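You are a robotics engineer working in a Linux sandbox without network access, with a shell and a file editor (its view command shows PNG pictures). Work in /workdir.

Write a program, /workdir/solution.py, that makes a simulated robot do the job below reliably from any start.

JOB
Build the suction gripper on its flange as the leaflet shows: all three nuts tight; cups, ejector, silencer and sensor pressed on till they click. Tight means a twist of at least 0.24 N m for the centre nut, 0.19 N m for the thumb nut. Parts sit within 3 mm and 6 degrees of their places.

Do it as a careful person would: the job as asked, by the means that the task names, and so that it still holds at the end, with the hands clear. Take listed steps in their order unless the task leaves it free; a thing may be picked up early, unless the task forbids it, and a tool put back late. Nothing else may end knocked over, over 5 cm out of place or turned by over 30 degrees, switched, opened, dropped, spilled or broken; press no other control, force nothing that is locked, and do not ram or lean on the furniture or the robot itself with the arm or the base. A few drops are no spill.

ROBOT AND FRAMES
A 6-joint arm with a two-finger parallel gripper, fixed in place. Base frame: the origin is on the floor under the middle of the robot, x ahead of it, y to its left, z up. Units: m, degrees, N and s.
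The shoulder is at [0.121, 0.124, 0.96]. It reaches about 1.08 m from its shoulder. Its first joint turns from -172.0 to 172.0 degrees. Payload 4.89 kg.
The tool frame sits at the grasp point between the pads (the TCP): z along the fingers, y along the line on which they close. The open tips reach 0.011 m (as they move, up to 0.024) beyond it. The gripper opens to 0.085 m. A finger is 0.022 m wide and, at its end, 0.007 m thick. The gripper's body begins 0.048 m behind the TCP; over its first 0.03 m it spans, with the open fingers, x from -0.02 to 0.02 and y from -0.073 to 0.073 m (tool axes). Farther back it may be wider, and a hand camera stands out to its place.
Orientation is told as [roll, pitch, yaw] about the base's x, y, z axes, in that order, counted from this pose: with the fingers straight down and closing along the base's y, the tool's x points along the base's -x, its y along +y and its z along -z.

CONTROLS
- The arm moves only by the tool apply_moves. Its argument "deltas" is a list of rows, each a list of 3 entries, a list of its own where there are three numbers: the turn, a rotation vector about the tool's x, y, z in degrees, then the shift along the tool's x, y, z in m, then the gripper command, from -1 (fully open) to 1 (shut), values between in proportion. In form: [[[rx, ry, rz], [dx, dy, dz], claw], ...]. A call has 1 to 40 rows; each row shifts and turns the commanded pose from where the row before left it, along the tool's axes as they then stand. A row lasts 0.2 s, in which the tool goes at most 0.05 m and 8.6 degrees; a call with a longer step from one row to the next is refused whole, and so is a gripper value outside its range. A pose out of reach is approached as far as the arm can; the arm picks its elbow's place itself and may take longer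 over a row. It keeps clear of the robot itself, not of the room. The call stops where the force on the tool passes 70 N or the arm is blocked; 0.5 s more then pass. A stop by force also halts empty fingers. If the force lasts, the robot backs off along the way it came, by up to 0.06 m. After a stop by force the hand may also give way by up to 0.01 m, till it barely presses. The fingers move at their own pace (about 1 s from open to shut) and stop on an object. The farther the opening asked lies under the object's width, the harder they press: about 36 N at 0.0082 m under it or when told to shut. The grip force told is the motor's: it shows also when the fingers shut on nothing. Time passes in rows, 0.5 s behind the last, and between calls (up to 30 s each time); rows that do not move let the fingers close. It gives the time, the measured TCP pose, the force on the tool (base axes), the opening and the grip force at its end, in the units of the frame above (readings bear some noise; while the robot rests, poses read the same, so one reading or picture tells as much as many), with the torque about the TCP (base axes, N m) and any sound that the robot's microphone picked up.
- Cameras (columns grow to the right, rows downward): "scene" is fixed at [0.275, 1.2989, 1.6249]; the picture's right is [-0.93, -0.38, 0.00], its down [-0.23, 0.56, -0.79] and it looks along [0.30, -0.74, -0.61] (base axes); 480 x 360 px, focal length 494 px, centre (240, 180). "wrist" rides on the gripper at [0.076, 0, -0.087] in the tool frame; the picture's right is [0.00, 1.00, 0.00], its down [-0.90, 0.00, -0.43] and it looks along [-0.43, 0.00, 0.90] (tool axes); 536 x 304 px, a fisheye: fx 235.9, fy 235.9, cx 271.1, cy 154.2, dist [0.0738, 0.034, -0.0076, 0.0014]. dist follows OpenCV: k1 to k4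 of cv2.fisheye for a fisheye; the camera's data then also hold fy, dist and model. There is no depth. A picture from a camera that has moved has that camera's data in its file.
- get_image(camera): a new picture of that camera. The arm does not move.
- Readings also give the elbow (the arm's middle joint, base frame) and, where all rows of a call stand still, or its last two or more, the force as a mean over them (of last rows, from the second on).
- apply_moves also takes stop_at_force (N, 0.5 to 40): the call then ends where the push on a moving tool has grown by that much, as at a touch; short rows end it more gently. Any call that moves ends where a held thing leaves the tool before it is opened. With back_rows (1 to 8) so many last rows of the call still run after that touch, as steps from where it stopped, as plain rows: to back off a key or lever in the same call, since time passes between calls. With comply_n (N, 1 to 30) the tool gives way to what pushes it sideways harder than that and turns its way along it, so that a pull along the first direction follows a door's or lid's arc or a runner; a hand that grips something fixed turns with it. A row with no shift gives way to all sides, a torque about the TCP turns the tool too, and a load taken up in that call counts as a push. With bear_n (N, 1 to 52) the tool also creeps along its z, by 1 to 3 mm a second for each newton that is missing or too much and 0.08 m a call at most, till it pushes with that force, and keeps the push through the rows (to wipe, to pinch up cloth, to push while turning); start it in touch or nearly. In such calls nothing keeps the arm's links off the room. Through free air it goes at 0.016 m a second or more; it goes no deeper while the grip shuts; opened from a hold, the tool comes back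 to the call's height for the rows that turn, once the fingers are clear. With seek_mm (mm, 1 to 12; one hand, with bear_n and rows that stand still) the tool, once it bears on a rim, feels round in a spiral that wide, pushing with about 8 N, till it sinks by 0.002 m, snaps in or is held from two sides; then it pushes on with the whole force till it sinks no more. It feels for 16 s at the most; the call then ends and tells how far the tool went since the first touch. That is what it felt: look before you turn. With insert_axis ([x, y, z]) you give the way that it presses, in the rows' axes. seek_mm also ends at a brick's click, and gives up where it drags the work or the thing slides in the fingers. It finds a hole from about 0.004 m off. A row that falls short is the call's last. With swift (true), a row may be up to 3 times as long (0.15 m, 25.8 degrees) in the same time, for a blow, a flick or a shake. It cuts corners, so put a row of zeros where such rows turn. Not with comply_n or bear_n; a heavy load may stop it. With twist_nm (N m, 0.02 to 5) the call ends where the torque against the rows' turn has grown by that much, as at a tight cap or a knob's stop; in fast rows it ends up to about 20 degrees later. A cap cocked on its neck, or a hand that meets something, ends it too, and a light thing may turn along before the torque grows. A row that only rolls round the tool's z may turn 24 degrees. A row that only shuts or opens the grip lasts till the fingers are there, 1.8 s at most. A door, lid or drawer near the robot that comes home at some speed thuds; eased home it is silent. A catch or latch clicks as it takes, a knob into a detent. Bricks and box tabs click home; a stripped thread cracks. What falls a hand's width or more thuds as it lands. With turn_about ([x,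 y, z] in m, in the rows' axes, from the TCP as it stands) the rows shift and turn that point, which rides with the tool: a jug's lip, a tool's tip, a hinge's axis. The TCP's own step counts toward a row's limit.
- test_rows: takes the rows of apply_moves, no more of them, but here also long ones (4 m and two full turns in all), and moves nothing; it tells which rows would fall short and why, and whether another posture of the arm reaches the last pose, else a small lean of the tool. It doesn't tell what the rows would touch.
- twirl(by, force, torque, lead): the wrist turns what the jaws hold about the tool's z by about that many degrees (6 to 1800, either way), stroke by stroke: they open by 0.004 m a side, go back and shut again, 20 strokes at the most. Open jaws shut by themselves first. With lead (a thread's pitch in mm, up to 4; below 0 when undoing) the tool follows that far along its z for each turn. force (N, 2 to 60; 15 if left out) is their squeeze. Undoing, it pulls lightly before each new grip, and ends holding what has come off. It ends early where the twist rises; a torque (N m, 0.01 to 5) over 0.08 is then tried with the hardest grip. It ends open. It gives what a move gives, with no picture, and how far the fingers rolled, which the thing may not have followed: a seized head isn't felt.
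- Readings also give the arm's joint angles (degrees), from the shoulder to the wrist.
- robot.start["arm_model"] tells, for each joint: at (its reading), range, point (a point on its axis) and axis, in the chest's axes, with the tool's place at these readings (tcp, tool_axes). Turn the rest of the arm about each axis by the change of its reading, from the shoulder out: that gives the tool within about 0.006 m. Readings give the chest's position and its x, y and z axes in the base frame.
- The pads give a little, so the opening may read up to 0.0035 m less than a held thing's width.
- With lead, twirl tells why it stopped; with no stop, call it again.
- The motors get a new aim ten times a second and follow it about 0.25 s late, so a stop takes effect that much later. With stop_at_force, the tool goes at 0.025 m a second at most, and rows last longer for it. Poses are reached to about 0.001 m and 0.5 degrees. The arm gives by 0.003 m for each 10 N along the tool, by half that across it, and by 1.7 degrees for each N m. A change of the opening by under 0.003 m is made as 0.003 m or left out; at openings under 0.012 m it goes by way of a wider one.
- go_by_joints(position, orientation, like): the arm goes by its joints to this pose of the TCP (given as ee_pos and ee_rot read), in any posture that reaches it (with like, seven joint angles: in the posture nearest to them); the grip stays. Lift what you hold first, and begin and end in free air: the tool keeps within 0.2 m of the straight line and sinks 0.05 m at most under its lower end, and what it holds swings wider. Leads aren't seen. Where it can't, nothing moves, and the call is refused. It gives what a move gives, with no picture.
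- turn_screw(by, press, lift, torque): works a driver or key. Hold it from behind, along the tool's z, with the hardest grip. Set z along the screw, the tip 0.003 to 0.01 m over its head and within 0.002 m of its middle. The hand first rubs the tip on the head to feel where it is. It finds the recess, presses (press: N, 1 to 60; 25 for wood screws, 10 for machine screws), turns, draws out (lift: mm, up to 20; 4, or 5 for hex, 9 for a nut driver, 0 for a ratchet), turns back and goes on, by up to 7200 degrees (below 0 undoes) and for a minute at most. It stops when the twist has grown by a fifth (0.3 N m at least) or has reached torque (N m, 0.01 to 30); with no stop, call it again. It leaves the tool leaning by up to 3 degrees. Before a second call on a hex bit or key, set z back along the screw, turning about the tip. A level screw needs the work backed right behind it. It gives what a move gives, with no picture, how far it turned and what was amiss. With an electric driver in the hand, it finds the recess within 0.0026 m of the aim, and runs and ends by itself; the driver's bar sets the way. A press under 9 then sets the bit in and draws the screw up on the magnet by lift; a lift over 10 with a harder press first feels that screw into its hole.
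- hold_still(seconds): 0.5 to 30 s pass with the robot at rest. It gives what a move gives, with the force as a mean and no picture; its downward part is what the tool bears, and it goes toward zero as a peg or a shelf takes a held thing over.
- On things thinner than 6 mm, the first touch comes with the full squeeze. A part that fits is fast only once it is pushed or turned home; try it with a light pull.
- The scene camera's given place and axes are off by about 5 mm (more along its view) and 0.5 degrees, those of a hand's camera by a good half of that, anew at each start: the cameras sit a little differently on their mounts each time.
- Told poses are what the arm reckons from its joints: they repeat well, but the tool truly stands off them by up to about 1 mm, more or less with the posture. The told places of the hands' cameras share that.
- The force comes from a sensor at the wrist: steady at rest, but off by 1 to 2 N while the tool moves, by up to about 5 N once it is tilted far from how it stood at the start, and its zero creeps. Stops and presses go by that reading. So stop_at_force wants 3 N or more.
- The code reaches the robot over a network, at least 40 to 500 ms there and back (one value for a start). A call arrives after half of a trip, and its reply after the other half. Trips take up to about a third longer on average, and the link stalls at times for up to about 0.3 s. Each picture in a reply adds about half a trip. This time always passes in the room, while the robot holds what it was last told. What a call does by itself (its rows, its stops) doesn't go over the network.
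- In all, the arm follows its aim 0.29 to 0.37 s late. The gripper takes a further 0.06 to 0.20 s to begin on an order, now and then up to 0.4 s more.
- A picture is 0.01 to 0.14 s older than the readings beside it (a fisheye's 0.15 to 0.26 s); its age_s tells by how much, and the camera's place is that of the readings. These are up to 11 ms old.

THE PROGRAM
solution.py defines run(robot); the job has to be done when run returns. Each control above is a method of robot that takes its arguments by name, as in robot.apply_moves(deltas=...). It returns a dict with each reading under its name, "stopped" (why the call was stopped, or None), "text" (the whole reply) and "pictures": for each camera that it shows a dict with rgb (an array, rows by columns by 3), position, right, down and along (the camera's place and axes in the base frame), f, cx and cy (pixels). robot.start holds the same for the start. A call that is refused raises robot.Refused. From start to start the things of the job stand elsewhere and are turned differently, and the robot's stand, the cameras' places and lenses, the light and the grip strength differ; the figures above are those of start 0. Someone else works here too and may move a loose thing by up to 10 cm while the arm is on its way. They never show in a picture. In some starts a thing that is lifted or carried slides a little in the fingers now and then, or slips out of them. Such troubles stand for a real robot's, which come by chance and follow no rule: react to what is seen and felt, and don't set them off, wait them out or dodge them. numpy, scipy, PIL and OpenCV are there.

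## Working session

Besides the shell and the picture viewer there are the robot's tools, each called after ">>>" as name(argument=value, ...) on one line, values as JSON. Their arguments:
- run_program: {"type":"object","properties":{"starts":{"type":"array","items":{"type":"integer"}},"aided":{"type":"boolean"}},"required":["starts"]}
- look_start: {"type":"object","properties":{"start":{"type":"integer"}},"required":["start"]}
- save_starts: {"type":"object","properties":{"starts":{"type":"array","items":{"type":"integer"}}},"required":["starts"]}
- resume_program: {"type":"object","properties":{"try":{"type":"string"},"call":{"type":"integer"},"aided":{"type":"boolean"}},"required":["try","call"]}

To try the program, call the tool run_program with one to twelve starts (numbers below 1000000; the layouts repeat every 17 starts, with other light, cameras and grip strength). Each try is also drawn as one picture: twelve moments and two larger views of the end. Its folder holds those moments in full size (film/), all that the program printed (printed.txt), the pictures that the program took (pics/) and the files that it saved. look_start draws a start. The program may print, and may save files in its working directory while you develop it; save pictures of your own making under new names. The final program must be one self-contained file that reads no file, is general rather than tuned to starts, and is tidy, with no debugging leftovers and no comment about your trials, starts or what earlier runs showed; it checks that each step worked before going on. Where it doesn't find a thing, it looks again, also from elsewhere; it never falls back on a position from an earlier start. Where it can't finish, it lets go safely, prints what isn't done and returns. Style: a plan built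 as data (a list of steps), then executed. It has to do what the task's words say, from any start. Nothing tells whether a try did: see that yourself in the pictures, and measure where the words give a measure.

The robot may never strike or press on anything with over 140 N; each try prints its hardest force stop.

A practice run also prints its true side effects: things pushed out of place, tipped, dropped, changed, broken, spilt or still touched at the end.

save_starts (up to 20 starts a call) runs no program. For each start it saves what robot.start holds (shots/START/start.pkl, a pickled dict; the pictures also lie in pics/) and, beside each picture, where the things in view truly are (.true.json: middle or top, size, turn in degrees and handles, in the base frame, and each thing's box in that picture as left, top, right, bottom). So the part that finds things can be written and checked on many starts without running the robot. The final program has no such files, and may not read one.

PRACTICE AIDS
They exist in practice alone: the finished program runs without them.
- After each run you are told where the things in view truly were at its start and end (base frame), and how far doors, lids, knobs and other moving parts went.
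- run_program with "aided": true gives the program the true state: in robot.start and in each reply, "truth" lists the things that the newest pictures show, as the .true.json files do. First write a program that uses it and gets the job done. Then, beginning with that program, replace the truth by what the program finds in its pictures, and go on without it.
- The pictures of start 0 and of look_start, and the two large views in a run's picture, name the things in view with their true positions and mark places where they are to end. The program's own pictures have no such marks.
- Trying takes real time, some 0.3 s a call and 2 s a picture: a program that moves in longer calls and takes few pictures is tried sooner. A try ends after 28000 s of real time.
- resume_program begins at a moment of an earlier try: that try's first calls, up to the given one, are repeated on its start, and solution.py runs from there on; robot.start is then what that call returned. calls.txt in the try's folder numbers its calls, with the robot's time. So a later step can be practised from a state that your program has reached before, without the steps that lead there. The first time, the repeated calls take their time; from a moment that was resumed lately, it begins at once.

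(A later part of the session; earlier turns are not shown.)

```bash
cd /workdir; cat dev/p4_room.py dev/p5_hand.py
```

```text
# ---------------------------------------------------------------- planning

ROUGH_BENCH_HEIGHT = 740.0
TRAVEL_HEIGHT, WAY_GAP = 95.0, 12.0
LINK_RADIUS, PAD_DEPTH, FLOOR_GAP = 60.0, 5.0, 0.6
LEANS = range(-64, 45, 4)
# How far the fingers lean, and how far off the middle of the pads the part then comes.
STRAIGHT, STANCES = [(0, 0)], [(lean, np.clip(lean / 6, -6, 6)) for lean in LEANS] + [(0, -7), (0, 7)]
SNUG, TOO_COSTLY = 28.0, 60.0     # the costs of a grasp that nearly touches something else, and of one not to be tried


def bounds(thing):
    hull = thing.world(thing.shape.hull)
    return Block("grey", *np.stack([hull.min(0), hull.max(0)], 1))


def least_gap(blocks, points, far=40.0):
    low, high = np.min([b.low for b in blocks], 0) - far, np.max([b.high for b in blocks], 0) + far
    near = points[((points > low) & (points < high)).all(1)]
    return min(far, *(block.distance(near).min() for block in blocks)) if len(near) else far


def by_cost(options):
    """The options that are worth having, cheapest first; each begins with its cost."""
    return sorted((option for option in options if option[0] < TOO_COSTLY), key=lambda option: option[0])


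@dataclass(frozen=True, eq=False)
class Grasp:
    """The hand comes down at the entry; that is beside the pose where something overhangs the part."""
    pose: Pose
    entry: Pose
    grip: Grip
    opening: float
    cost: float


class Room:
    """What stands where, and the poses and ways that keep clear of it."""

    def __init__(self, reach):
        self.reach, self.level = reach, ROUGH_BENCH_HEIGHT
        self.fixed, self.loose, self.to_come = [], [], []
        self.lost, self.ever_lost, self.phantoms, self.failed_grasps = [], [], [], []
        self.clutter = np.empty((0, 3))

    @property
    def flange(self):
        return self.fixed[0]

    @property
    def things(self):
        return self.fixed + self.loose

    def lose(self, part):
        """The part is not as it was thought to be. The third time at one place, it is taken never to have been there."""
        self.loose = without(self.loose, part)
        if sum(overlap(part, earlier) for earlier in self.ever_lost) > 1:
            self.phantoms.append(part)
        self.ever_lost.append(part)
        self.lost.append(part)

    def stands(self, part):
        """Whether the part is upright on the bench."""
        return part.tilt < 3 and abs(part.origin[2] - self.level) < 2

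    def undersides(self, also=()):
        return [thing.points[thing.shape.points[:, 2] < 0.1] for thing in [*self.fixed, *also]
                if thing.kind in ("beam", "cross arm")]

    def covered(self, part, also=()):
        return any(underside[0, 2] > part.middle[2] and cdist(part.points[::5, :2], underside[:, :2]).min() < 5
                   for underside in self.undersides(also))

    def obstacles(self, but=None, also=(), from_above=True):
        """Points on all things. For a hand from above, what overhangs the bench counts all the way down."""
        things = [*self.things, *also]
        points = [self.clutter] + [thing.points for thing in (without(things, but) if but else things)]
        for underside in self.undersides(also) if from_above else ():
            points += [underside - drop * Z for drop in np.arange(9, underside[0, 2] - self.level, 9)]
        return np.concatenate(points)

    def gaps(self, pose, fingers, points, load=None, spare=12.0):
        """The least gap at the fingers, and at the rest of the arm with its load; None out of reach."""
        posture = self.reach.posture(pose, spare)
        if posture is None:
            return None
        local = pose.local(points[apart(points, pose.at) < 330])
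        links = np.concatenate([np.linspace(a, b, 8) for a, b in zip(posture[1], posture[1][1:])])
        tall = points[points[:, 2] > links[:, 2].min() - 100]
        body = min(least_gap(HAND_BLOCKS + ([] if load is None else [bounds(load)]), local),
                   min(pose.world(block.hull)[:, 2].min() for block in HAND_BLOCKS) - self.level,
                   cdist(links, tall).min(initial=links[:, 2].min() - self.level) - LINK_RADIUS)
        return least_gap(fingers, local), body

    def crowding(self, pose, opening, points, load=None):
        """A cost that grows as the hand comes near other things."""
        gaps = self.gaps(pose, finger_blocks(round(opening)), points, load)
        if not gaps or not self.reach.posture(pose.shifted(55 * Z), spare=4):
            return np.inf
        fingers, body = gaps
        return (max(0, 8 - fingers) * 0.5 + max(0, 3 - fingers) * 6 + max(0, 20 - body) * 0.2 + max(0, 6 - body) * 6
                + abs(self.reach.posture(pose)[0]) / 90)

    # Ways

    def hover(self, pose, fingers, load):
        """The lowest pose straight above from which the hand can go sideways."""
        points, best = self.obstacles(), pose
        for rise in range(20, 150, 10):
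            gaps = self.gaps(pose.shifted(rise * Z), fingers, points, load, spare=3)
            if gaps is None:
                break
            best = pose.shifted(rise * Z)
            if min(gaps) > WAY_GAP + 2 and best.at[2] > self.level + TRAVEL_HEIGHT:
                break
        return best

    def route(self, start, goal, fingers, load):
        """Corners of a way to the goal: the first that keeps clear, or else the roomiest."""
        points = self.obstacles()
        best, best_gap = None, 3.0
        for path in self.ways(start, goal):
            poses = [pose for a, b in zip([start] + path, path) for pose in a.steps_to(b, 15)]
            if all(self.reach.posture(pose, spare=2) for pose in poses):
                gap = np.inf
                for pose in poses[:-1]:
                    gap = min(gap, *self.gaps(pose, fingers, points, load, spare=2))
                    if gap <= best_gap:
                        break
                if gap > WAY_GAP:
                    return path
                if gap > best_gap:
                    best, best_gap = path, gap
        if best is None:
            raise Trouble("there is no clear way")
        return best

    def ways(self, start, goal):
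        yield [goal]
        for rise in (0, 25, 50, 90, 140):
            height = max(start.at[2], goal.at[2]) + rise
            a, b = (pose.shifted((height - pose.at[2]) * Z) for pose in (start, goal))
            yield [a, b, goal]
            inner_a, inner_b = (replace(pose, at=self.drawn_in(pose.at)) for pose in (a, b))
            yield [inner_a, inner_b, goal]
            yield [a, inner_a, inner_b, b, goal]

    def drawn_in(self, point):
        """The point brought toward the robot, to where the hand can turn freely."""
        radius = apart(point, self.reach.base)
        return point + unit((point - self.reach.base) * (1, 1, 0)) * (np.clip(radius - 100, 450, 680) - radius)

    def viewpoint(self, target, distance, yaw, slant=23.0, lean=0.0, past=()):
        """A pose from which the camera sees the target past some things; the sight line slants from the fingers."""
        points, facing, options = self.obstacles(), self.reach.facing(target), []
        yaws = [(yaw, 0), (facing, 5)] + [(facing + way, 60) for way in (-90, 90, 160)]
        for more, (way, cost), farther in product(range(0, 50, 8), yaws, (0, 50, 110)):
            pose = Pose(np.zeros(3), way, lean + more)
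            eye = target - (distance + farther) * pose.axes @ turn(Y, -slant) @ Z
            hidden = any(thing.hides(target[None], eye)[0] for thing in past)
            options.append((cost + more + farther / 4 + 200 * hidden,
                            self.reach.unwound(pose.shifted(eye - pose.world(CAMERA_AT)))))
        for _, pose in sorted(options, key=lambda option: option[0]):
            if min(self.gaps(pose, FINGER_SWEEP, points) or [0]) > WAY_GAP + 2:
                return pose
        raise Trouble("there is no place to look from")

    # Grasps

    def holds(self, part, grips, stances):
        """Every way of having the part between the pads, with a cost for the way itself."""
        for rank, grip in enumerate(grips):
            closing = np.cross(Z, part.axes[:, 2]) if grip.across is None else part.axes @ grip.across
            if grip.across is None and abs(part.axes[2, 2]) > 0.9:
                yaws = self.reach.facing(part.origin) + np.arange(0, 360, 15)
            elif abs(closing[2]) < 0.25:
                yaws = bearing(closing) + np.array([-90, 90])
            else:
                continue
            tip, centre = tip_reach(grip.width), part.world(grip.centre)
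            for yaw, (lean, aside) in product(yaws, stances):
                pose = Pose(np.zeros(3), yaw, lean)
                pose = pose.shifted(centre - pose.world((aside, 0, tip - PAD_DEPTH)))
                lowest = pose.world([(x, 0, tip) for x in (-11, 11)])[:, 2].min()
                pose = pose.shifted(max(0.0, part.floor + FLOOR_GAP - lowest) * Z)
                if pose.local(centre)[2] < tip - 0.5 and (grip.leaning or not lean):
                    yield self.reach.unwound(pose), grip, 10 * bool(rank or aside) + 2 * rank + abs(lean) / 8

    def grasps(self, part, holds, most, also=()):
        """The cheapest grasps among these holds, for a hand from above; further things may be thought to be there."""
        if self.covered(part, also):
            return []
        points, best = self.obstacles(part, also), []
        near = apart(points, part.middle) < part.shape.radius + 30
        points, near = points[~near | (points[:, 2] > part.floor + 0.5)], points[near]
        for pose, grip, cost in sorted(holds, key=lambda hold: hold[2]):
            cost += 12 * sum(failed.is_like(pose) for failed in self.failed_grasps)
            if ((len(best) < most or cost < best[-1].cost)
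                    and least_gap(pad_sweeps(grip.width, grip.width + 7), pose.local(near)) > 0):
                options = by_cost((cost + more + self.crowding(pose, opening, points), opening)
                                  for opening, more in ((grip.width + 13, 0), (grip.width + 7, 2)))
                best += [Grasp(pose, pose, grip, opening, total) for total, opening in options[:1]]
                best = sorted(best, key=lambda grasp: grasp.cost)[:most]
        return best

    def straight_holds(self, part):
        """Holds of an upright part from straight above, in the grip to mount it with."""
        return self.holds(part, SORTS[part.kind].grips[:1], STRAIGHT) if part.upright else []

    def straight_grasp(self, part, also=()):
        return next(iter(self.grasps(part, self.straight_holds(part), 1, also)), None)

    def side_grasps(self, part, holds):
        """Grasps in which the leaning hand comes down beside the part and then goes in level."""
        filled, bare, found = self.obstacles(part), self.obstacles(part, from_above=False), []
        for pose, grip, cost in holds:
            opening, load = grip.width + 10, part.seen_from(pose)
            entry = pose.shifted(-60 * unit(pose.axes[:, 2] * (1, 1, 0)) + 3 * Z)
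            if abs(pose.lean) >= 24 and pose.lean % 8 == 0 and not self.covered(load.carried_by(entry)):
                cost += self.crowding(entry, opening, filled, load)
                if cost < TOO_COSTLY:
                    cost += max(self.crowding(on_way, opening, bare) for on_way in entry.steps_to(pose, 12))
                    found.append(Grasp(pose, entry, grip, opening, cost))
        return sorted((grasp for grasp in found if grasp.cost < TOO_COSTLY), key=lambda grasp: grasp.cost)

    # Setting down

    def placings(self, load, place, opening, period, points):
        """Costs and poses, cheapest first, that bring the load to the place, turned by any multiple of the period."""
        poses = (Pose.of(np.zeros(3), turn(Z, spin) @ place.axes @ load.axes.T) for spin in np.arange(0, 360, period))
        poses = (self.reach.unwound(pose.shifted(place.middle - pose.world(load.middle))) for pose in poses)
        return by_cost((self.crowding(pose, opening, points), pose) for pose in poses)

    def free_spots(self, part, count=6):
        """Places for the part (cost, spot, turn): roomy, near, within easy reach and off what is going to be built."""
        spots = ground_grid(self.flange.origin, self.flange.axes, 400, 170, 10).reshape(-1, 3)
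        taken = np.concatenate([self.obstacles(part)] + [seat.points for seat in self.to_come])
        low, tall = KDTree(taken[:, :2]), KDTree(taken[taken[:, 2] > self.level + 55, :2])
        outline = (part.points - part.middle)[np.linspace(0, len(part.points) - 1, 24, dtype=int)]
        spins = np.arange(0, 180, 15 if part.shape.radius > 40 else 180)
        room = np.array([low.query((spots[:, None] + outline @ turn(Z, spin).T)[..., :2])[0].min(1) for spin in spins])
        costs = (np.maximum(0, 45 - room.max(0)) ** 2 / 40 + 20 * np.maximum(0, 12 - room.max(0))
                 + np.maximum(0, 95 - tall.query(spots[:, :2])[0]) ** 2 / 40 + apart(spots, part.middle) / 40
                 + np.maximum(0, abs(apart(spots, self.reach.base) - 600) - 180) / 4)
        best = []
        for _ in range(count):
            i = costs.argmin()
            best.append((costs[i], spots[i] * (1, 1, 0), spins[room[:, i].argmax()] * Z))
            costs[apart(spots, spots[i]) < 70] = np.inf
        return best

    def swings(self, part, tilt):
        """Holds from which a turn about the pads brings the part to that tilt, each with the part as it then is."""
        for pose, grip, cost in self.holds(part, SORTS[part.kind].grips, STANCES):
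            for swing in {tilt - part.tilt, part.tilt - tilt}:
                swung = part.moved(0, swing * pose.axes[:, 1])
                if LEANS[0] <= pose.lean - swing <= LEANS[-1] and abs(swung.tilt - tilt) < 3:
                    yield pose, grip, cost, swung

    def handy(self, part, points):
        """Whether the part can be taken well from where it is, to be mounted or else to be raised."""
        holds = self.straight_holds(part) if part.upright else self.swings(part, part.next_tilt)
        return any(self.crowding(pose, grip.width + 13, points) < (6 if part.upright else 15)
                   for pose, grip, *_ in holds)

    def setting_down(self, load, axes, opening, spots, points):
        """Costs and poses that set the load down with these axes, where it can be taken again to good effect."""
        for cost, spot, spin in spots:
            place = resting(load.kind, turn(spin) @ axes, self.level).moved(spot)
            for crowding, pose in self.placings(load, place, opening, 180 if load.shape.radius > 40 else 15, points):
                if self.handy(load.carried_by(pose), points):
                    yield cost - spots[0][0] + crowding, pose
                    break

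    def relaying(self, part):
        """The part, a grasp and a pose that bring it to a free spot, nearer to upright if that can be done; or None."""
        spots, points = self.free_spots(part), self.obstacles(part)
        options = []
        for turned in (part.moved(0, end * part.axes[:, 0]) for end in SORTS[part.kind].ends):
            forfeit = SNUG * (1 + self.handy(turned, points))
            for tilt in {turned.next_tilt, turned.tilt}:
                swung = {pose: (grip, cost, thing) for pose, grip, cost, thing in self.swings(turned, tilt)}
                holds = [(pose, grip, cost) for pose, (grip, cost, _) in swung.items()]
                options += [(grasp.cost + forfeit * (tilt > turned.next_tilt + 2), turned, grasp, swung[grasp.pose][2].axes)
                            for grasp in self.grasps(turned, holds, 8) or self.side_grasps(turned, holds)]
        for _, turned, grasp, axes in sorted(options, key=lambda option: option[0]):
            for _, pose in by_cost(self.setting_down(turned.seen_from(grasp.pose), axes, grasp.opening, spots, points)):
                return turned, grasp, pose
        return None


# ------------------------------------------------------------------ the hand

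class Hand:
    """Speaks to the robot. It keeps track of the pose that it was last told, of its load and of what was heard."""

    def __init__(self, robot, room):
        self.robot, self.room = robot, room
        self.mount = np.zeros(6)
        self.asked = FULL_OPENING
        self.load = self.grasp = None
        self.heard = ""
        self.read(robot.start)
        self.aim_at, self.aim_axes = self.at, self.axes

    def read(self, reply):
        self.at = 1e3 * np.array(reply["ee_pos"], float)
        self.axes = Rotation.from_euler("xyz", reply["ee_rot"], degrees=True).as_matrix() @ FINGERS_DOWN
        self.opening = 1e3 * reply["gripper_width"]
        self.heard += f" {reply.get('heard') or ''}"
        joints = reply["joint angles"]
        self.pose = Pose.of(self.at, self.axes, joints[0] - joints[-1])

    @property
    def claw(self):
        return 1 - 2 * self.asked / FULL_OPENING

    @property
    def aim(self):
        return Pose.of(self.aim_at, self.aim_axes, self.pose.yaw)

    @property
    def clicked(self):
        return "snap" in self.heard or "click" in self.heard

    @property
    def held(self):
        return self.load.carried_by(self)

    @property
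    def fingers(self):
        """The space that the fingers may take up on a way."""
        return FINGER_SWEEP if self.load is None else finger_blocks(round(self.opening))

    def world(self, p):
        return np.asarray(p, float) @ self.axes.T + self.at

    def local(self, p):
        return (p - self.at) @ self.axes

    def call(self, control, free=False, **arguments):
        """Runs a control and tells why it stopped, if it did. Readings scatter, so a free move only nudges the aim."""
        try:
            reply = getattr(self.robot, control)(**arguments)
        except self.robot.Refused as refusal:
            self.aim_at, self.aim_axes = self.at, self.axes
            raise Trouble(f"a move was refused: {refusal}") from refusal
        self.read(reply)
        gain = 0.5 if free and not reply["stopped"] and np.linalg.norm(self.at - self.aim_at) < 1.5 else 1.0
        twist = Rotation.from_matrix(self.axes @ self.aim_axes.T).as_rotvec(degrees=True)
        self.aim_at = self.aim_at + gain * (self.at - self.aim_at)
        self.aim_axes = turn(twist, 0.6 * gain if free and np.linalg.norm(twist) < 2 else 1.0) @ self.aim_axes
        if self.load is not None and not self.fits(self.grasp.grip):
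            fallen, self.load = self.held, None
            self.room.lose(fallen)
            raise Trouble(f"the {fallen.kind} slipped out of the fingers")
        return reply["stopped"]

    def fits(self, grip):
        """Whether the opening is that of this grip; soft parts give."""
        return 0.65 * grip.width - 1 < self.opening < grip.width + 2.5

    def row_to(self, pose):
        spin = Rotation.from_matrix(self.aim_axes.T @ pose.axes).as_rotvec(degrees=True)
        shift = (pose.at - self.aim_at) @ self.aim_axes
        self.aim_at, self.aim_axes = pose.at, pose.axes
        return [spin.tolist(), (shift / 1e3).tolist(), self.claw]

    def roll(self, angles, **options):
        """A row for each turn about the fingers' axis."""
        rows = [[[0.0, 0.0, angle], [0.0] * 3, self.claw] for angle in angles]
        return self.call("apply_moves", free=not options, deltas=rows, **options)

    def rest(self, rows, **options):
        return self.roll([0.0] * rows, **options)

    def move(self, *path, step=45.0, **options):
        """Goes through the poses in straight lines, and tells why it stopped, if it did."""
        poses = []
        for a, b in zip((self.pose,) + path, path):
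            poses += poses[-1:] + a.steps_to(b, step)
        for first in range(0, len(poses), 40):
            rows = [self.row_to(pose) for pose in poses[first:first + 40]]
            stopped = self.call("apply_moves", free=True, deltas=rows, **options)
            if stopped:
                return stopped
        return None

    def travel(self, goal):
        stopped = self.move(*self.room.route(self.pose, goal, self.fingers, self.load))
        if stopped:
            raise Trouble(f"the way was cut short: {stopped}")

    def hover(self, pose):
        return self.room.hover(pose, self.fingers, self.load)

    def rise(self, **options):
        stopped = self.move(self.hover(self.pose), step=20, **options)
        if stopped:
            raise Trouble(f"rising was cut short: {stopped}")

    def touch(self, pose, beyond=4.0):
        """Goes down to a pose where a touch is due, gently at the end; tells whether there was one."""
        return bool(self.move(pose.shifted(4 * Z), step=5, stop_at_force=5)
                    or self.move(pose.shifted(-beyond * Z), step=1.5, stop_at_force=4))

    def ask_opening(self, opening):
        """The fingers go there during the next move."""
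        self.asked = float(np.clip(opening, 0, FULL_OPENING))

    def await_fingers(self):
        if abs(self.opening - self.asked) > 2.5:
            self.rest(4)

    def set_opening(self, opening):
        self.ask_opening(opening)
        self.rest(1)

    def look(self, target, distance, yaw=None, **aim):
        return self.look_from(self.room.viewpoint(target, distance, self.pose.yaw if yaw is None else yaw, **aim))

    def look_from(self, pose):
        """A picture is older than its readings, so the arm rests a moment before it."""
        self.ask_opening(FULL_OPENING)
        self.travel(pose)
        self.rest(1)
        picture = self.robot.get_image(camera="wrist")["pictures"]["wrist"]
        return View(picture, self.mount, self.pose, round(self.opening))

    def overview(self):
        return View(self.robot.get_image(camera="scene")["pictures"]["scene"])

    def grip(self, part, grasp):
        """Closes the fingers on the part, which they bring to the middle and square to the pads."""
        self.ask_opening(grasp.opening)
        self.travel(self.hover(grasp.entry))
        self.await_fingers()
        way = [grasp.pose] if grasp.entry is grasp.pose else [grasp.entry, grasp.pose]
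        if self.move(*way, step=5, stop_at_force=6) and np.linalg.norm(self.at - grasp.pose.at) > 2:
            self.room.failed_grasps.append(grasp.pose)
            self.room.lose(part)
            self.move(replace(grasp.entry, at=np.r_[grasp.entry.at[:2], self.at[2] + 3]), step=10)
            raise Trouble(f"the fingers met something at the {part.kind}")
        self.set_opening(0)
        self.grasp = grasp
        self.room.loose = without(self.room.loose, part)
        if not self.fits(grasp.grip):
            self.room.failed_grasps.append(grasp.pose)
            self.room.lose(part)
            self.set_opening(grasp.opening)
            self.move(grasp.entry, step=10)
            raise Trouble(f"the {part.kind} was not between the fingers")
        load = part.seen_from(self)
        load = load.moved(-load.world(grasp.grip.centre)[1] * Y)
        if grasp.grip.across is not None:
            skew = wrap(90 - bearing(load.axes @ grasp.grip.across), 180)
            load = load.moved(0, skew * Z, load.world(grasp.grip.centre))
        if load.shape.round and part.upright:
            load = load.moved(0, load.axes[:, 2] * bearing(X @ load.axes))
        self.load = load

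    def take(self, part, grasp):
        self.grip(part, grasp)
        if grasp.entry is not grasp.pose:
            self.move(grasp.pose.shifted(3 * Z), grasp.entry, step=5, stop_at_force=8)
        self.rise()

    def let_go(self):
        self.load = None
        self.set_opening(self.grasp.opening)
        self.rise()

    def set_down(self, pose):
        self.travel(self.hover(pose))
        self.touch(pose)
        put = self.held
        self.room.loose.append(resting(put.kind, put.axes, self.room.level).moved(put.middle * (1, 1, 0)))
        self.let_go()

    def recover(self):
        """Leaves the hand clear and empty: what it holds goes back on the bench."""
        self.rest(4)
        if self.load is None:
            self.set_opening(max(self.asked, self.opening + 6))
            self.rise()
            return
        self.rise(stop_at_force=25)
        room, held = self.room, self.held
        puts = by_cost(room.setting_down(self.load, held.axes, self.grasp.opening, room.free_spots(held),
                                         room.obstacles()))
        self.set_down(puts[0][1] if puts else self.grasp.entry)
```

```bash
cd /workdir; cat dev/p3_find.py dev/p9_dev.py dev/tmp_g.py
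```

```text
# ------------------------------------------------------------ finding parts

def tipped(axis, *angles):
    return [turn(axis, angle) for angle in angles]


@dataclass(frozen=True, eq=False)
class Grip:
    """A point of the part that comes between the pads, its width there, and the axis of closing (None: any)."""
    centre: tuple
    width: float
    across: np.ndarray = None
    leaning: bool = True    # whether it also serves for fingers that lean


@dataclass(frozen=True)
class Sort:
    """What is known of a kind of part."""
    paint: str              # the colour that tells it in pictures
    top: float              # the height of the face on which it is felt
    fallen: list            # how it can rest besides upright
    grips: list             # where to hold it; the first is the one to mount it with
    straddle: float = 0.0   # the opening at which the finger tips pass a stud that stands out of that face
    period: float = 360.0   # the turn after which it is the same
    alike: tuple = (0,)     # turns after which it looks nearly the same
    ends: tuple = (0,)      # turns about a level axis after which it is the same


SORTS = {
    "beam": Sort("orange", BEAM_THICK, tipped(X, 90, -90, 180),
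                 [Grip((x, 0, 9), 36, Y) for x in (0, -40, 40)] + [Grip((GROOVE_X, 0, 28), 6)],
                 straddle=14),
    "cross arm": Sort("metal", ARM_THICK, tipped(Y, 90, 167, 180),
                      [Grip((0, y, 11), 22, X) for y in (0, -28, 28)] + [Grip((0, POST_Y * i, 27), 7) for i in SIDES],
                      straddle=13, period=180),
    "centre nut": Sort("black", 22, tipped(Y, 90, 180), [Grip((0, 0, 13), 36)]),
    "ejector": Sort("green", EJECTOR_TOP, tipped(Y, 90, 180) + tipped(X, 90),
                    [Grip((0, 0, 13), 28, Y), Grip((0, 0, 13), 32, X)], period=180, alike=(0, 90)),
    "cup": Sort("blue", 25, tipped(Y, 77.5, 180), [Grip((0, 0, 18), 30)]),
    "sensor": Sort("yellow", 50, tipped(Y, 90, 180), [Grip((0, 0, 35), 16)]),
    "silencer": Sort("brown", 25, tipped(Y, 97, 180), [Grip((0, 0, 12), 18)]),
    "thumb nut": Sort("metal", 16, tipped(Y, 90, 180), [Grip((0, 0, 10), 25)]),
    "sleeve": Sort("metal", 24, tipped(Y, 90), [Grip((0, 0, 15), 16), Grip((0, 0, 12), 24, Z)],
                   straddle=12, ends=(0, 180)),
    "pin": Sort("steel", 28, tipped(Y, 90),
                [Grip((0, 0, 22.5), 8, leaning=False), Grip((0, 0, 18.5), 8), Grip((0, 0, 14), 28, Z)], ends=(0, 180)),
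}
PLAUSIBLE, FAINT = 0.42, 0.1     # the support that a new find needs, and a part where it was seen before
LEAFLET_LEAN = 30.0


def resting(kind, axes, level):
    """The part with these axes on the bench, its middle over the origin."""
    thing = Thing(kind, np.zeros(3), axes)
    return thing.moved(np.r_[-thing.middle[:2], level - thing.floor])


def overlap(a, b):
    if np.linalg.norm(a.middle - b.middle) > a.shape.radius + b.shape.radius:
        return False
    small, large = sorted((a, b), key=lambda thing: thing.shape.radius)
    return large.shape.depth(large.local(small.world(small.shape.points - 2 * small.shape.normals))).max() > -0.8


def showing(views, point, most=3, things=()):
    """The nearest views that show this point."""
    near = [view for view in views if view.unhidden(point[None], things)[0]]
    return sorted(near, key=lambda view: np.linalg.norm(view.eye - point))[:most]


def without(things, thing):
    return [other for other in things if other.kind != thing.kind or np.linalg.norm(other.middle - thing.middle) > 1]


def around(things, thing, margin=60):
    return [other for other in without(things, thing)
            if apart(other.middle, thing.middle) < other.shape.radius + thing.shape.radius + margin]


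def right_way_round(beam, views, others):
    """The beam's socket and nipple have the same outline from above, but only the nipple's top is yellow."""
    tops = beam.world([(SOCKET_X * side, 0, NIPPLE_TOP) for side in SIDES])
    lead = sum(np.diff(sample(view.colour, view.project(tops)) @ (-1, -1, 1))[0]
               for view in views if view.unhidden(tops, others).all())
    return beam.moved(0, 180 * Z) if lead < 0 else beam


def settled(thing, views, others):
    """The thing slid and turned on the bench till it fits, after its support."""
    thing = refine(thing, views, others, ON_BENCH, (5, 3, 2, 1.5))
    if thing.kind == "beam" and thing.upright:
        thing = right_way_round(thing, views, others)
    return support(thing, views, others), thing


class Search:
    """Looks for parts that rest on a patch of the bench; things that are known are blanked out of the views."""
    STEP = 2.5

    def __init__(self, views, known, axes, centre, half_x, half_y):
        self.views, self.known, self.axes, self.level = views, [], axes, centre[2]
        self.grid = ground_grid(centre, axes, half_x, half_y, self.STEP)
        self.bare = [view.open for view in views]
        self.blank(known)
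        self.clear = np.max([sample(view.open * (1 - view.foreign), view.project(self.grid))
                             * (apart(self.grid, view.eye) < 400) for view in views], axis=0)
        self.ground = self.outline()

    def outline(self):
        """The cells that are on the bench."""
        patches, _ = ndimage.label(ndimage.binary_opening(self.clear > 0.5, iterations=3))
        mask = np.zeros(patches.shape, np.uint8)
        if patches.any():
            cells = np.argwhere(patches == 1 + np.bincount(patches.ravel())[1:].argmax())
            cv2.fillConvexPoly(mask, cv2.convexHull(cells[:, ::-1].astype(np.int32)), 1)
        return ndimage.binary_erosion(mask, iterations=2)

    def blank(self, things):
        self.known += things
        self.bare = [bare * (1 - view.covered(things, 1)) for view, bare in zip(self.views, self.bare)]
        self.layers = {}

    def layer(self, paint, height):
        """How well the views agree that this paint is at this height over each cell."""
        if (paint, height) not in self.layers:
            total, weight, points = 0.0, 0.15, self.grid + height * Z
            for view, bare in zip(self.views, self.bare):
                seen, match = np.moveaxis(sample(np.dstack([bare, view.paint(paint)]), view.project(points)), -1, 0)
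                seen = seen * ramp(apart(points, view.eye), 420, 150)
                total, weight = total + seen * match, weight + seen
            self.layers[paint, height] = ((total / weight) ** 2).astype(np.float32)
        return self.layers[paint, height]

    def stencil(self, thing, solids, height):
        """The solids' section at this height, less a band round it."""
        half = self.STEP * np.ceil(thing.shape.radius / self.STEP + 4)
        cells = thing.local(ground_grid((self.level + height) * Z, self.axes, half, half, self.STEP))
        depth = np.max([solid.depth(cells) for solid in solids], axis=0)
        inside = depth > -0.5
        band = ndimage.binary_dilation(inside, iterations=4) & ~ndimage.binary_dilation(inside)
        return (inside / max(inside.sum(), 1) - 1.2 * band / max(band.sum(), 1)).astype(np.float32)

    def matches(self, thing, paint):
        """For each cell, how well the thing's solids of that paint would fit there."""
        solids = [solid for solid in thing.shape.solids if solid.paint == paint]
        height = 2 * round((thing.world(np.concatenate([s.hull for s in solids]))[:, 2].mean() - self.level) / 2)
        return cv2.filter2D(self.layer(paint, height), -1, self.stencil(thing, solids, height),
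                            borderType=cv2.BORDER_CONSTANT)

    def seeds(self, kind, axes, most):
        """Rough places of the part resting with these axes, with the range of its turn that is left open."""
        sort, model = SORTS[kind], resting(kind, axes, self.level)
        spun = model.shape.round and abs(axes[2, 2]) > 0.9
        step = 360.0 if spun else min(15.0, 600 / model.shape.radius)
        turned = [model.moved(0, yaw * Z) for yaw in spread(0, sort.period if model.upright else 360, step)]
        paints = set(model.shape.paints) if model.shape.round and not spun else [sort.paint]
        scores = np.array([sum(self.matches(thing, paint) for paint in paints) for thing in turned])
        best = scores.max(0) * self.ground
        peaks = np.argwhere((best == ndimage.maximum_filter(best, 7)) & (best > 0.08))
        for i, j in sorted(peaks, key=lambda cell: -best[tuple(cell)])[:most]:
            seed = turned[scores[:, i, j].argmax()].moved(self.grid[i, j] * (1, 1, 0))
            for end in sort.alike if model.upright or spun else (0, 180):
                yield seed.moved(0, end * Z), (0,) if spun else np.linspace(-step, step, 7)

    def fitted(self, seed, yaws):
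        others = around(self.known, seed)
        views = showing(self.views, seed.middle, things=others)
        return settled(align(seed, views, others, 6, 1.5, yaws), views, others)

    def find(self, kind, count, rests):
        """The best-supported parts of this kind that overlap nothing; they are known from then on."""
        if count < 1:
            return []
        most = count + round(4 + 150 / SHAPES[kind].radius)
        fits = [self.fitted(*seed) for axes in rests for seed in self.seeds(kind, axes, most)]
        found = []
        for score, thing in sorted(fits, key=lambda fit: -fit[0]):
            if score > PLAUSIBLE and len(found) < count and not any(overlap(thing, other) for other in self.known):
                found.append(thing)
                self.blank([thing])
        return found

    def leaflet(self):
        """The leaflet, by the straight front of the patch of bench that it hides behind the flange."""
        cells = ground_grid(np.zeros(3), np.eye(3), 250, 100, self.STEP)
        behind = (self.grid - self.grid.mean((0, 1))) @ self.axes[:, 1] > 0
        trials = []
        for yaw in range(-24, 25, 2):
            x, y, _ = np.moveaxis(cells @ turn(Z, yaw), -1, 0)
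            inside = (abs(x) < 212) & (y > 0) & (y < 25)
            band = (abs(x) < 240) & (y > -20) & (y < 25) & ~inside
            score = behind * cv2.filter2D(self.clear, -1, (band / band.sum() - inside / inside.sum()))
            trials.append((score.max(), yaw, self.grid.reshape(-1, 3)[score.argmax()]))
        _, yaw, foot = max(trials, key=lambda trial: trial[0])
        sheet = Thing("leaflet", foot, self.axes @ turn(Z, yaw) @ turn(X, -LEAFLET_LEAN))
        sheet = refine(sheet, showing(self.views, foot, 4), [], ON_BENCH, (6, 4, 3, 2), pivot=foot)
        self.blank([sheet])
        return sheet

    def clutter(self):
        """Points on whatever else stands in the patch, taken to be as high as a low tray."""
        strange = np.max([sample(view.open * view.foreign * (1 - view.covered(self.known, 5)), view.project(self.grid))
                          * (apart(self.grid, view.eye) < 400) for view in self.views], axis=0)
        cells = ndimage.binary_opening((strange > 0.5) & (self.clear < 0.3), iterations=1)
        rim = cells & ~ndimage.binary_erosion(cells)
        rim[::3, ::3] = cells[::3, ::3]
        return np.concatenate([self.grid[rim] + height * Z for height in (4, 11, 18, 25)])


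class Hunt:
    """Finds a fallen part in any pose, as the solid that fills what has changed between pairs of like views."""
    TRIALS, FILLED, BORNE_OUT = 600, 0.15, 0.09

    def __init__(self, kind, pairs, fixed, loose, level):
        self.kind, self.shape, self.paint, self.level = kind, SHAPES[kind], SORTS[kind].paint, level
        self.known, self.random = fixed + loose, np.random.default_rng(0)
        confusing = loose + [thing for thing in fixed if thing.kind in SORTS and SORTS[thing.kind].paint == self.paint]
        self.pairs = [(old, new, new.open * (1 - new.covered(confusing, 1)), new.depths(self.known))
                      for old, new in pairs]

    def filled(self, points, paint):
        """From 0 to 1: how well the views agree that something new with this paint is at these points."""
        total, weight = 0.0, 0.7
        for old, new, bare, depths in self.pairs:
            uv, distance = new.project(points), np.linalg.norm(points - new.eye, axis=-1)
            behind = sample(depths, uv) - distance
            seen = sample(bare, uv) * (behind > -2) * ramp(distance, 560, 300)
            match = np.where(behind < 100, *(sample(new.paint(paint, off_bench), uv) for off_bench in (True, False)))
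            total += seen * match * old.differs(points, sample(new.looks, uv))
            weight += seen
        return (total / weight) ** 2 * (points[..., 2] > self.level - 0.5)

    def scores(self, axes, middles):
        """For many poses: how well the part is filled, less how much is filled round it."""
        shape, total, count = self.shape, 0.0, 0
        for paint in set(shape.paints):
            which = np.flatnonzero(shape.paints == paint)
            which = np.random.default_rng(0).permutation(which)[:40 + round(shape.radius) if paint == self.paint else 14]
            for out, worth in ((-1.0, 1.0), (4.0, -0.6)):
                points = shape.points[which] + out * shape.normals[which] - shape.middle
                total += worth * self.filled(points @ axes.swapaxes(1, 2) + middles[:, None], paint).sum(1)
            count += len(which)
        return total / count

    def score(self, thing):
        return self.scores(thing.axes[None], thing.middle[None])[0]

    def climb(self, axes, middles, free):
        """The best pose that comes of shaking these poses ever more gently: freely, or else on their face."""
        sizes = np.ptp(self.shape.points, axis=0)
        levers = np.sqrt((sizes ** 2).sum() - sizes ** 2)
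        scales = np.array([[np.maximum(5, sizes / 10)], [1000 / np.maximum(40, levers)]])
        ways = np.ones((2, 1, 3)) if free else np.array([[X + Y], [Z]])
        for shake in np.geomspace(1, 0.05, 14):
            best = np.argsort(-self.scores(axes, middles))[:self.TRIALS // (10 if free else 40)].repeat(10)
            shakes = self.random.normal(0, shake, (2, len(best), 3)) * scales
            shakes[:, ::10] = 0
            shifts, twists = np.einsum("nij,knj->kni", axes[best], shakes) * ways
            axes, middles = turn(twists) @ axes[best], middles[best] + shifts
        return Thing(self.kind, middles[0] - axes[0] @ self.shape.middle, axes[0])

    def blobs(self, grid, step, most=4):
        """The middles of the largest changes over this patch of the bench."""
        heights = np.arange(3, 110, step)
        mass = np.dstack([self.filled(grid + height * Z, self.paint) ** 2 for height in heights])
        mass = ndimage.gaussian_filter(mass, min(self.shape.radius / 3, 20) / step, mode="constant")
        peaks = np.argwhere((mass == ndimage.maximum_filter(mass, 9)) & (mass > 0.1 * mass.max()))
        return [grid[i, j] + heights[k] * Z for i, j, k in sorted(peaks, key=lambda cell: -mass[tuple(cell)])[:most]]

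    def find(self, grid, step):
        """Rough poses in which the part fits something new, best first."""
        fits = []
        for blob in self.blobs(grid, step):
            axes = Rotation.random(4 * self.TRIALS, self.random).as_matrix()
            fits.append(self.climb(axes, blob + self.random.normal(0, self.shape.radius / 6, (len(axes), 3)), True))
        return sorted((fit for fit in fits if self.score(fit) > self.FILLED), key=self.score, reverse=True)

    def floor_under(self, point):
        tops = np.concatenate([thing.points[thing.shape.normals[:, 2] > 0.9] for thing in self.known])
        return tops[(apart(tops, point) < 5) & (tops[:, 2] < point[2]), 2].max(initial=self.level)

    def examine(self, rough, views):
        """The pose that closer views bear out best, if any: at rest on a face where that fits about as well."""
        others, options = around(self.known, rough), []
        length = rough.axes[:, np.ptp(self.shape.points, axis=0).argmax()]
        for flip, roll in product((0 * X, X), [0]) if self.shape.round else product((0 * X, Z), range(0, 360, 30)):
            fit = rough.moved(0, 180 * rough.axes @ flip).moved(0, roll * length)
            fit = align(fit, views, others, self.shape.radius / 8, self.shape.radius / 64)
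            fit = refine(fit, views, others, IN_SPACE, (6, 4, 3, 2, 1.5))
            options.append((self.score(fit) * support(fit, views, others) * (fit.floor > self.level - 3), fit))
        for axes in (np.eye(3), *SORTS[self.kind].fallen):
            middle = resting(self.kind, axes, self.floor_under(rough.middle)).middle + rough.middle * (1, 1, 0)
            yaws = turn(np.outer(np.arange(0, 360, 2), Z))
            rest = self.climb(yaws @ axes, np.tile(middle, (len(yaws), 1)), False)
            for end in range(0, 360, 180 if self.shape.round or self.shape.radius > 40 else 90):
                seed = rest.moved(0, end * Z)
                if self.score(seed) > 0.5 * self.score(rough):
                    score, fit = settled(align(seed, views, others, 4, 1, (-12, -6, -2, 0, 2, 6, 12)), views, others)
                    options.append((1.5 * self.score(fit) * score, fit))
        self.options = options
        merit, best = max(options, key=lambda option: option[0])
        return best if merit > self.BORNE_OUT else None


import pickle as _pickle, functools as _ft, traceback as _tb
_now = [0.0]
def _fmt(x):
    if isinstance(x, np.ndarray): return np.array2string(np.round(x, 1), separator=",").replace(" ", "")
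    if isinstance(x, float): return f"{x:.2f}"
    if isinstance(x, Thing): return f"<{x.kind} {_fmt(x.origin)} t{x.tilt}>"
    if isinstance(x, Step): return x.title
    if isinstance(x, Pose): return f"<P {_fmt(x.at)} y{x.yaw:.0f} L{x.lean:.0f}>"
    if isinstance(x, Grasp): return f"<G L{x.pose.lean:.0f} c{x.cost:.0f}{' SIDE' * (x.entry is not x.pose)}>"
    return str(x)
def note(*a):
    with open("log.txt", "a") as o: o.write(f"{_now[0]:.0f} " + " ".join(map(_fmt, a)) + "\n")
def _wrap(cls, name, before=None, after=None):
    f = getattr(cls, name)
    @_ft.wraps(f)
    def g(self, *a, **k):
        if before: before(self, *a, **k)
        r = f(self, *a, **k)
        if after: after(self, r, *a, **k)
        return r
    setattr(cls, name, g)
def _read(self, r, reply):
    _now[0] = reply["time_s"]; self.reply = reply
    if reply.get("heard"): note("    heard", reply["heard"])
    s = reply.get("stopped")
    if s and not any(k in s for k in ("it sank and bears", "changed by as much", "rose to the torque")): note("    stopped", s[:150])
def _called(self, r, control, free=False, **k):
    if control == "twirl" or "bear_n" in k:
        note("   ", control if control == "twirl" else "seek" if "seek_mm" in k else f"bear{k['bear_n']}", self.at - self._was, "w", self.opening, "F", np.array(self.reply["ft_force"]), self.reply.get("fingers rolled", ""), (r or "")[:30])
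def _keep(self, view, *a, **k):
    raw = lambda t: [raw(u) for u in t] if isinstance(t, list) else (t.kind, t.origin.copy(), t.axes.copy())
    with open("kept.pkl", "ab") as o:
        _pickle.dump((_now[0], view.picture, view.mount.copy(), view.tool.at, view.tool.yaw, view.tool.lean, view.opening, raw([self.room.loose, self.room.fixed]), self.room.clutter, self.room.level), o)
    self._view = view
_wrap(Hand, "read", after=_read)
_wrap(Hand, "call", before=lambda s, *a, **k: setattr(s, "_was", s.at), after=_called)
_wrap(Hand, "look_from", after=_keep)
_wrap(Hand, "grip", after=lambda s, r, p, g: note("  grip", p.kind, g, "w", s.opening, "off", s.local(g.pose.at)))
_wrap(Hand, "set_down", before=lambda s, p: note("  set_down", s.load.kind, p))
_wrap(Hand, "recover", before=lambda s: note("  RECOVER", s.load))
_wrap(Room, "lose", before=lambda s, p: note("  LOSE", p))
_wrap(Scout, "get_bearings", after=lambda s, r: note("flange", s.room.flange, s.hand.mount, {k: s.missing(k) for k in SORTS if s.missing(k)}))
_wrap(Scout, "confirm", before=lambda s, p: setattr(s, "_o", p.origin.copy()), after=lambda s, r, p: note("  confirm", p.kind, r, *((r.origin - s._o, support(r, [s.hand._view], around(s.room.things, r))) if r else ())))
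_wrap(Scout, "search_round", before=lambda s, p: note("  LOOK ROUND", p))
_wrap(Scout, "hunt", before=lambda s, k, c, *a, **kw: note("  HUNT", k, c, *a))
_wrap(Hunt, "find", after=lambda s, r, *a: note("  rough", *[x for q in r for x in (q.middle, q.tilt, s.score(q))]))
_wrap(Hunt, "examine", after=lambda s, r, *a: note("  examined", r and r.middle, r and r.tilt, " ".join(f"{t.tilt}:{v:.2f}" for v, t in s.options)))
_wrap(Scout, "survey", before=lambda s, *a: note("  survey", *a))
_wrap(Scout, "measure", before=lambda s, p: setattr(s, "_o", (p.origin.copy(), p.yaw)), after=lambda s, r, p: note("  measure", p.kind, p.origin - s._o[0], p.yaw - s._o[1]))
_wrap(Fitter, "carry_out", before=lambda s, st: note("STEP", st))
_wrap(Fitter, "lower", after=lambda s, r, st, seat: note("  lowered", s.hand.held.origin - seat.origin, "w", s.hand.opening))
_wrap(Fitter, "feel", after=lambda s, r, st, seat, **k: note("  feel", st.kind, r, k or ""))
_wrap(Fitter, "undo", before=lambda s, st, p: note("  UNDO", p))
_print = print
def print(*a):
    note("PRINT", *a); _print(*a)
_persist = Fitter.persist
def _p(self, *a):
    try: return _persist(self, *a)
    except GiveUp: raise
    except Exception: note("CRASH", _tb.format_exc()); raise
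Fitter.persist = _p


import random as _random
_rng = _random.Random()
_put, _lower = Fitter.put_on, Fitter.lower
_dropped = set()
_P = dict.fromkeys(SORTS, 0.5); _MID = 0.25; _SKIP = ()
def _let_fall(hand):
    note("  DROP", hand.held)
    claw = 1 - 2 * (hand.opening + 8) / 85
    r = hand.robot.apply_moves(deltas=[[[0, 0, 0], [0, 0, 0], max(claw, -1)]] * 5)
    if r.get("heard"): note("    heard", r.get("heard"))
    hand.move(hand.pose.shifted(35 * Z)) if False else None
    hand.asked = hand.opening + 8
    hand.rest(1)
def _drop(self, step, seat):
    hand = self.hand
    if not _dropped:
        _rng.seed(round(self.room.flange.origin[0] * 1000)); _dropped.add(None)
    first = step.title not in _dropped; _dropped.add(step.title)
    if first and _rng.random() < _P[step.kind]:
        if _rng.random() < _MID:
            p = hand.pose
            goal = hand.hover(replace(p, at=p.at + _rng.random() * (seat.middle - p.at) * (1, 1, 0) - 20 * Z))
            if self.room.reach.posture(goal): hand.travel(goal)
        else:
            period = 90 if seat.shape.round else SORTS[step.kind].period
            over = self.room.placings(hand.load, seat, hand.grasp.grip.width + 10, period, self.room.obstacles())[0][1].shifted((step.entry + 10) * Z)
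            hand.travel(hand.hover(over.shifted(-17 * Z)).shifted(np.array([_rng.gauss(0, 1.5), _rng.gauss(0, 1.5), 0])))
        _let_fall(hand)
    return _put(self, step, seat)
Fitter.put_on = _drop

_P = dict.fromkeys(SORTS, 0.35); _P.update({"pin": 0, "beam": 0, "sensor": .6, "ejector": .6, "silencer": .6, "centre nut": .6}); _MID = 0.4
```

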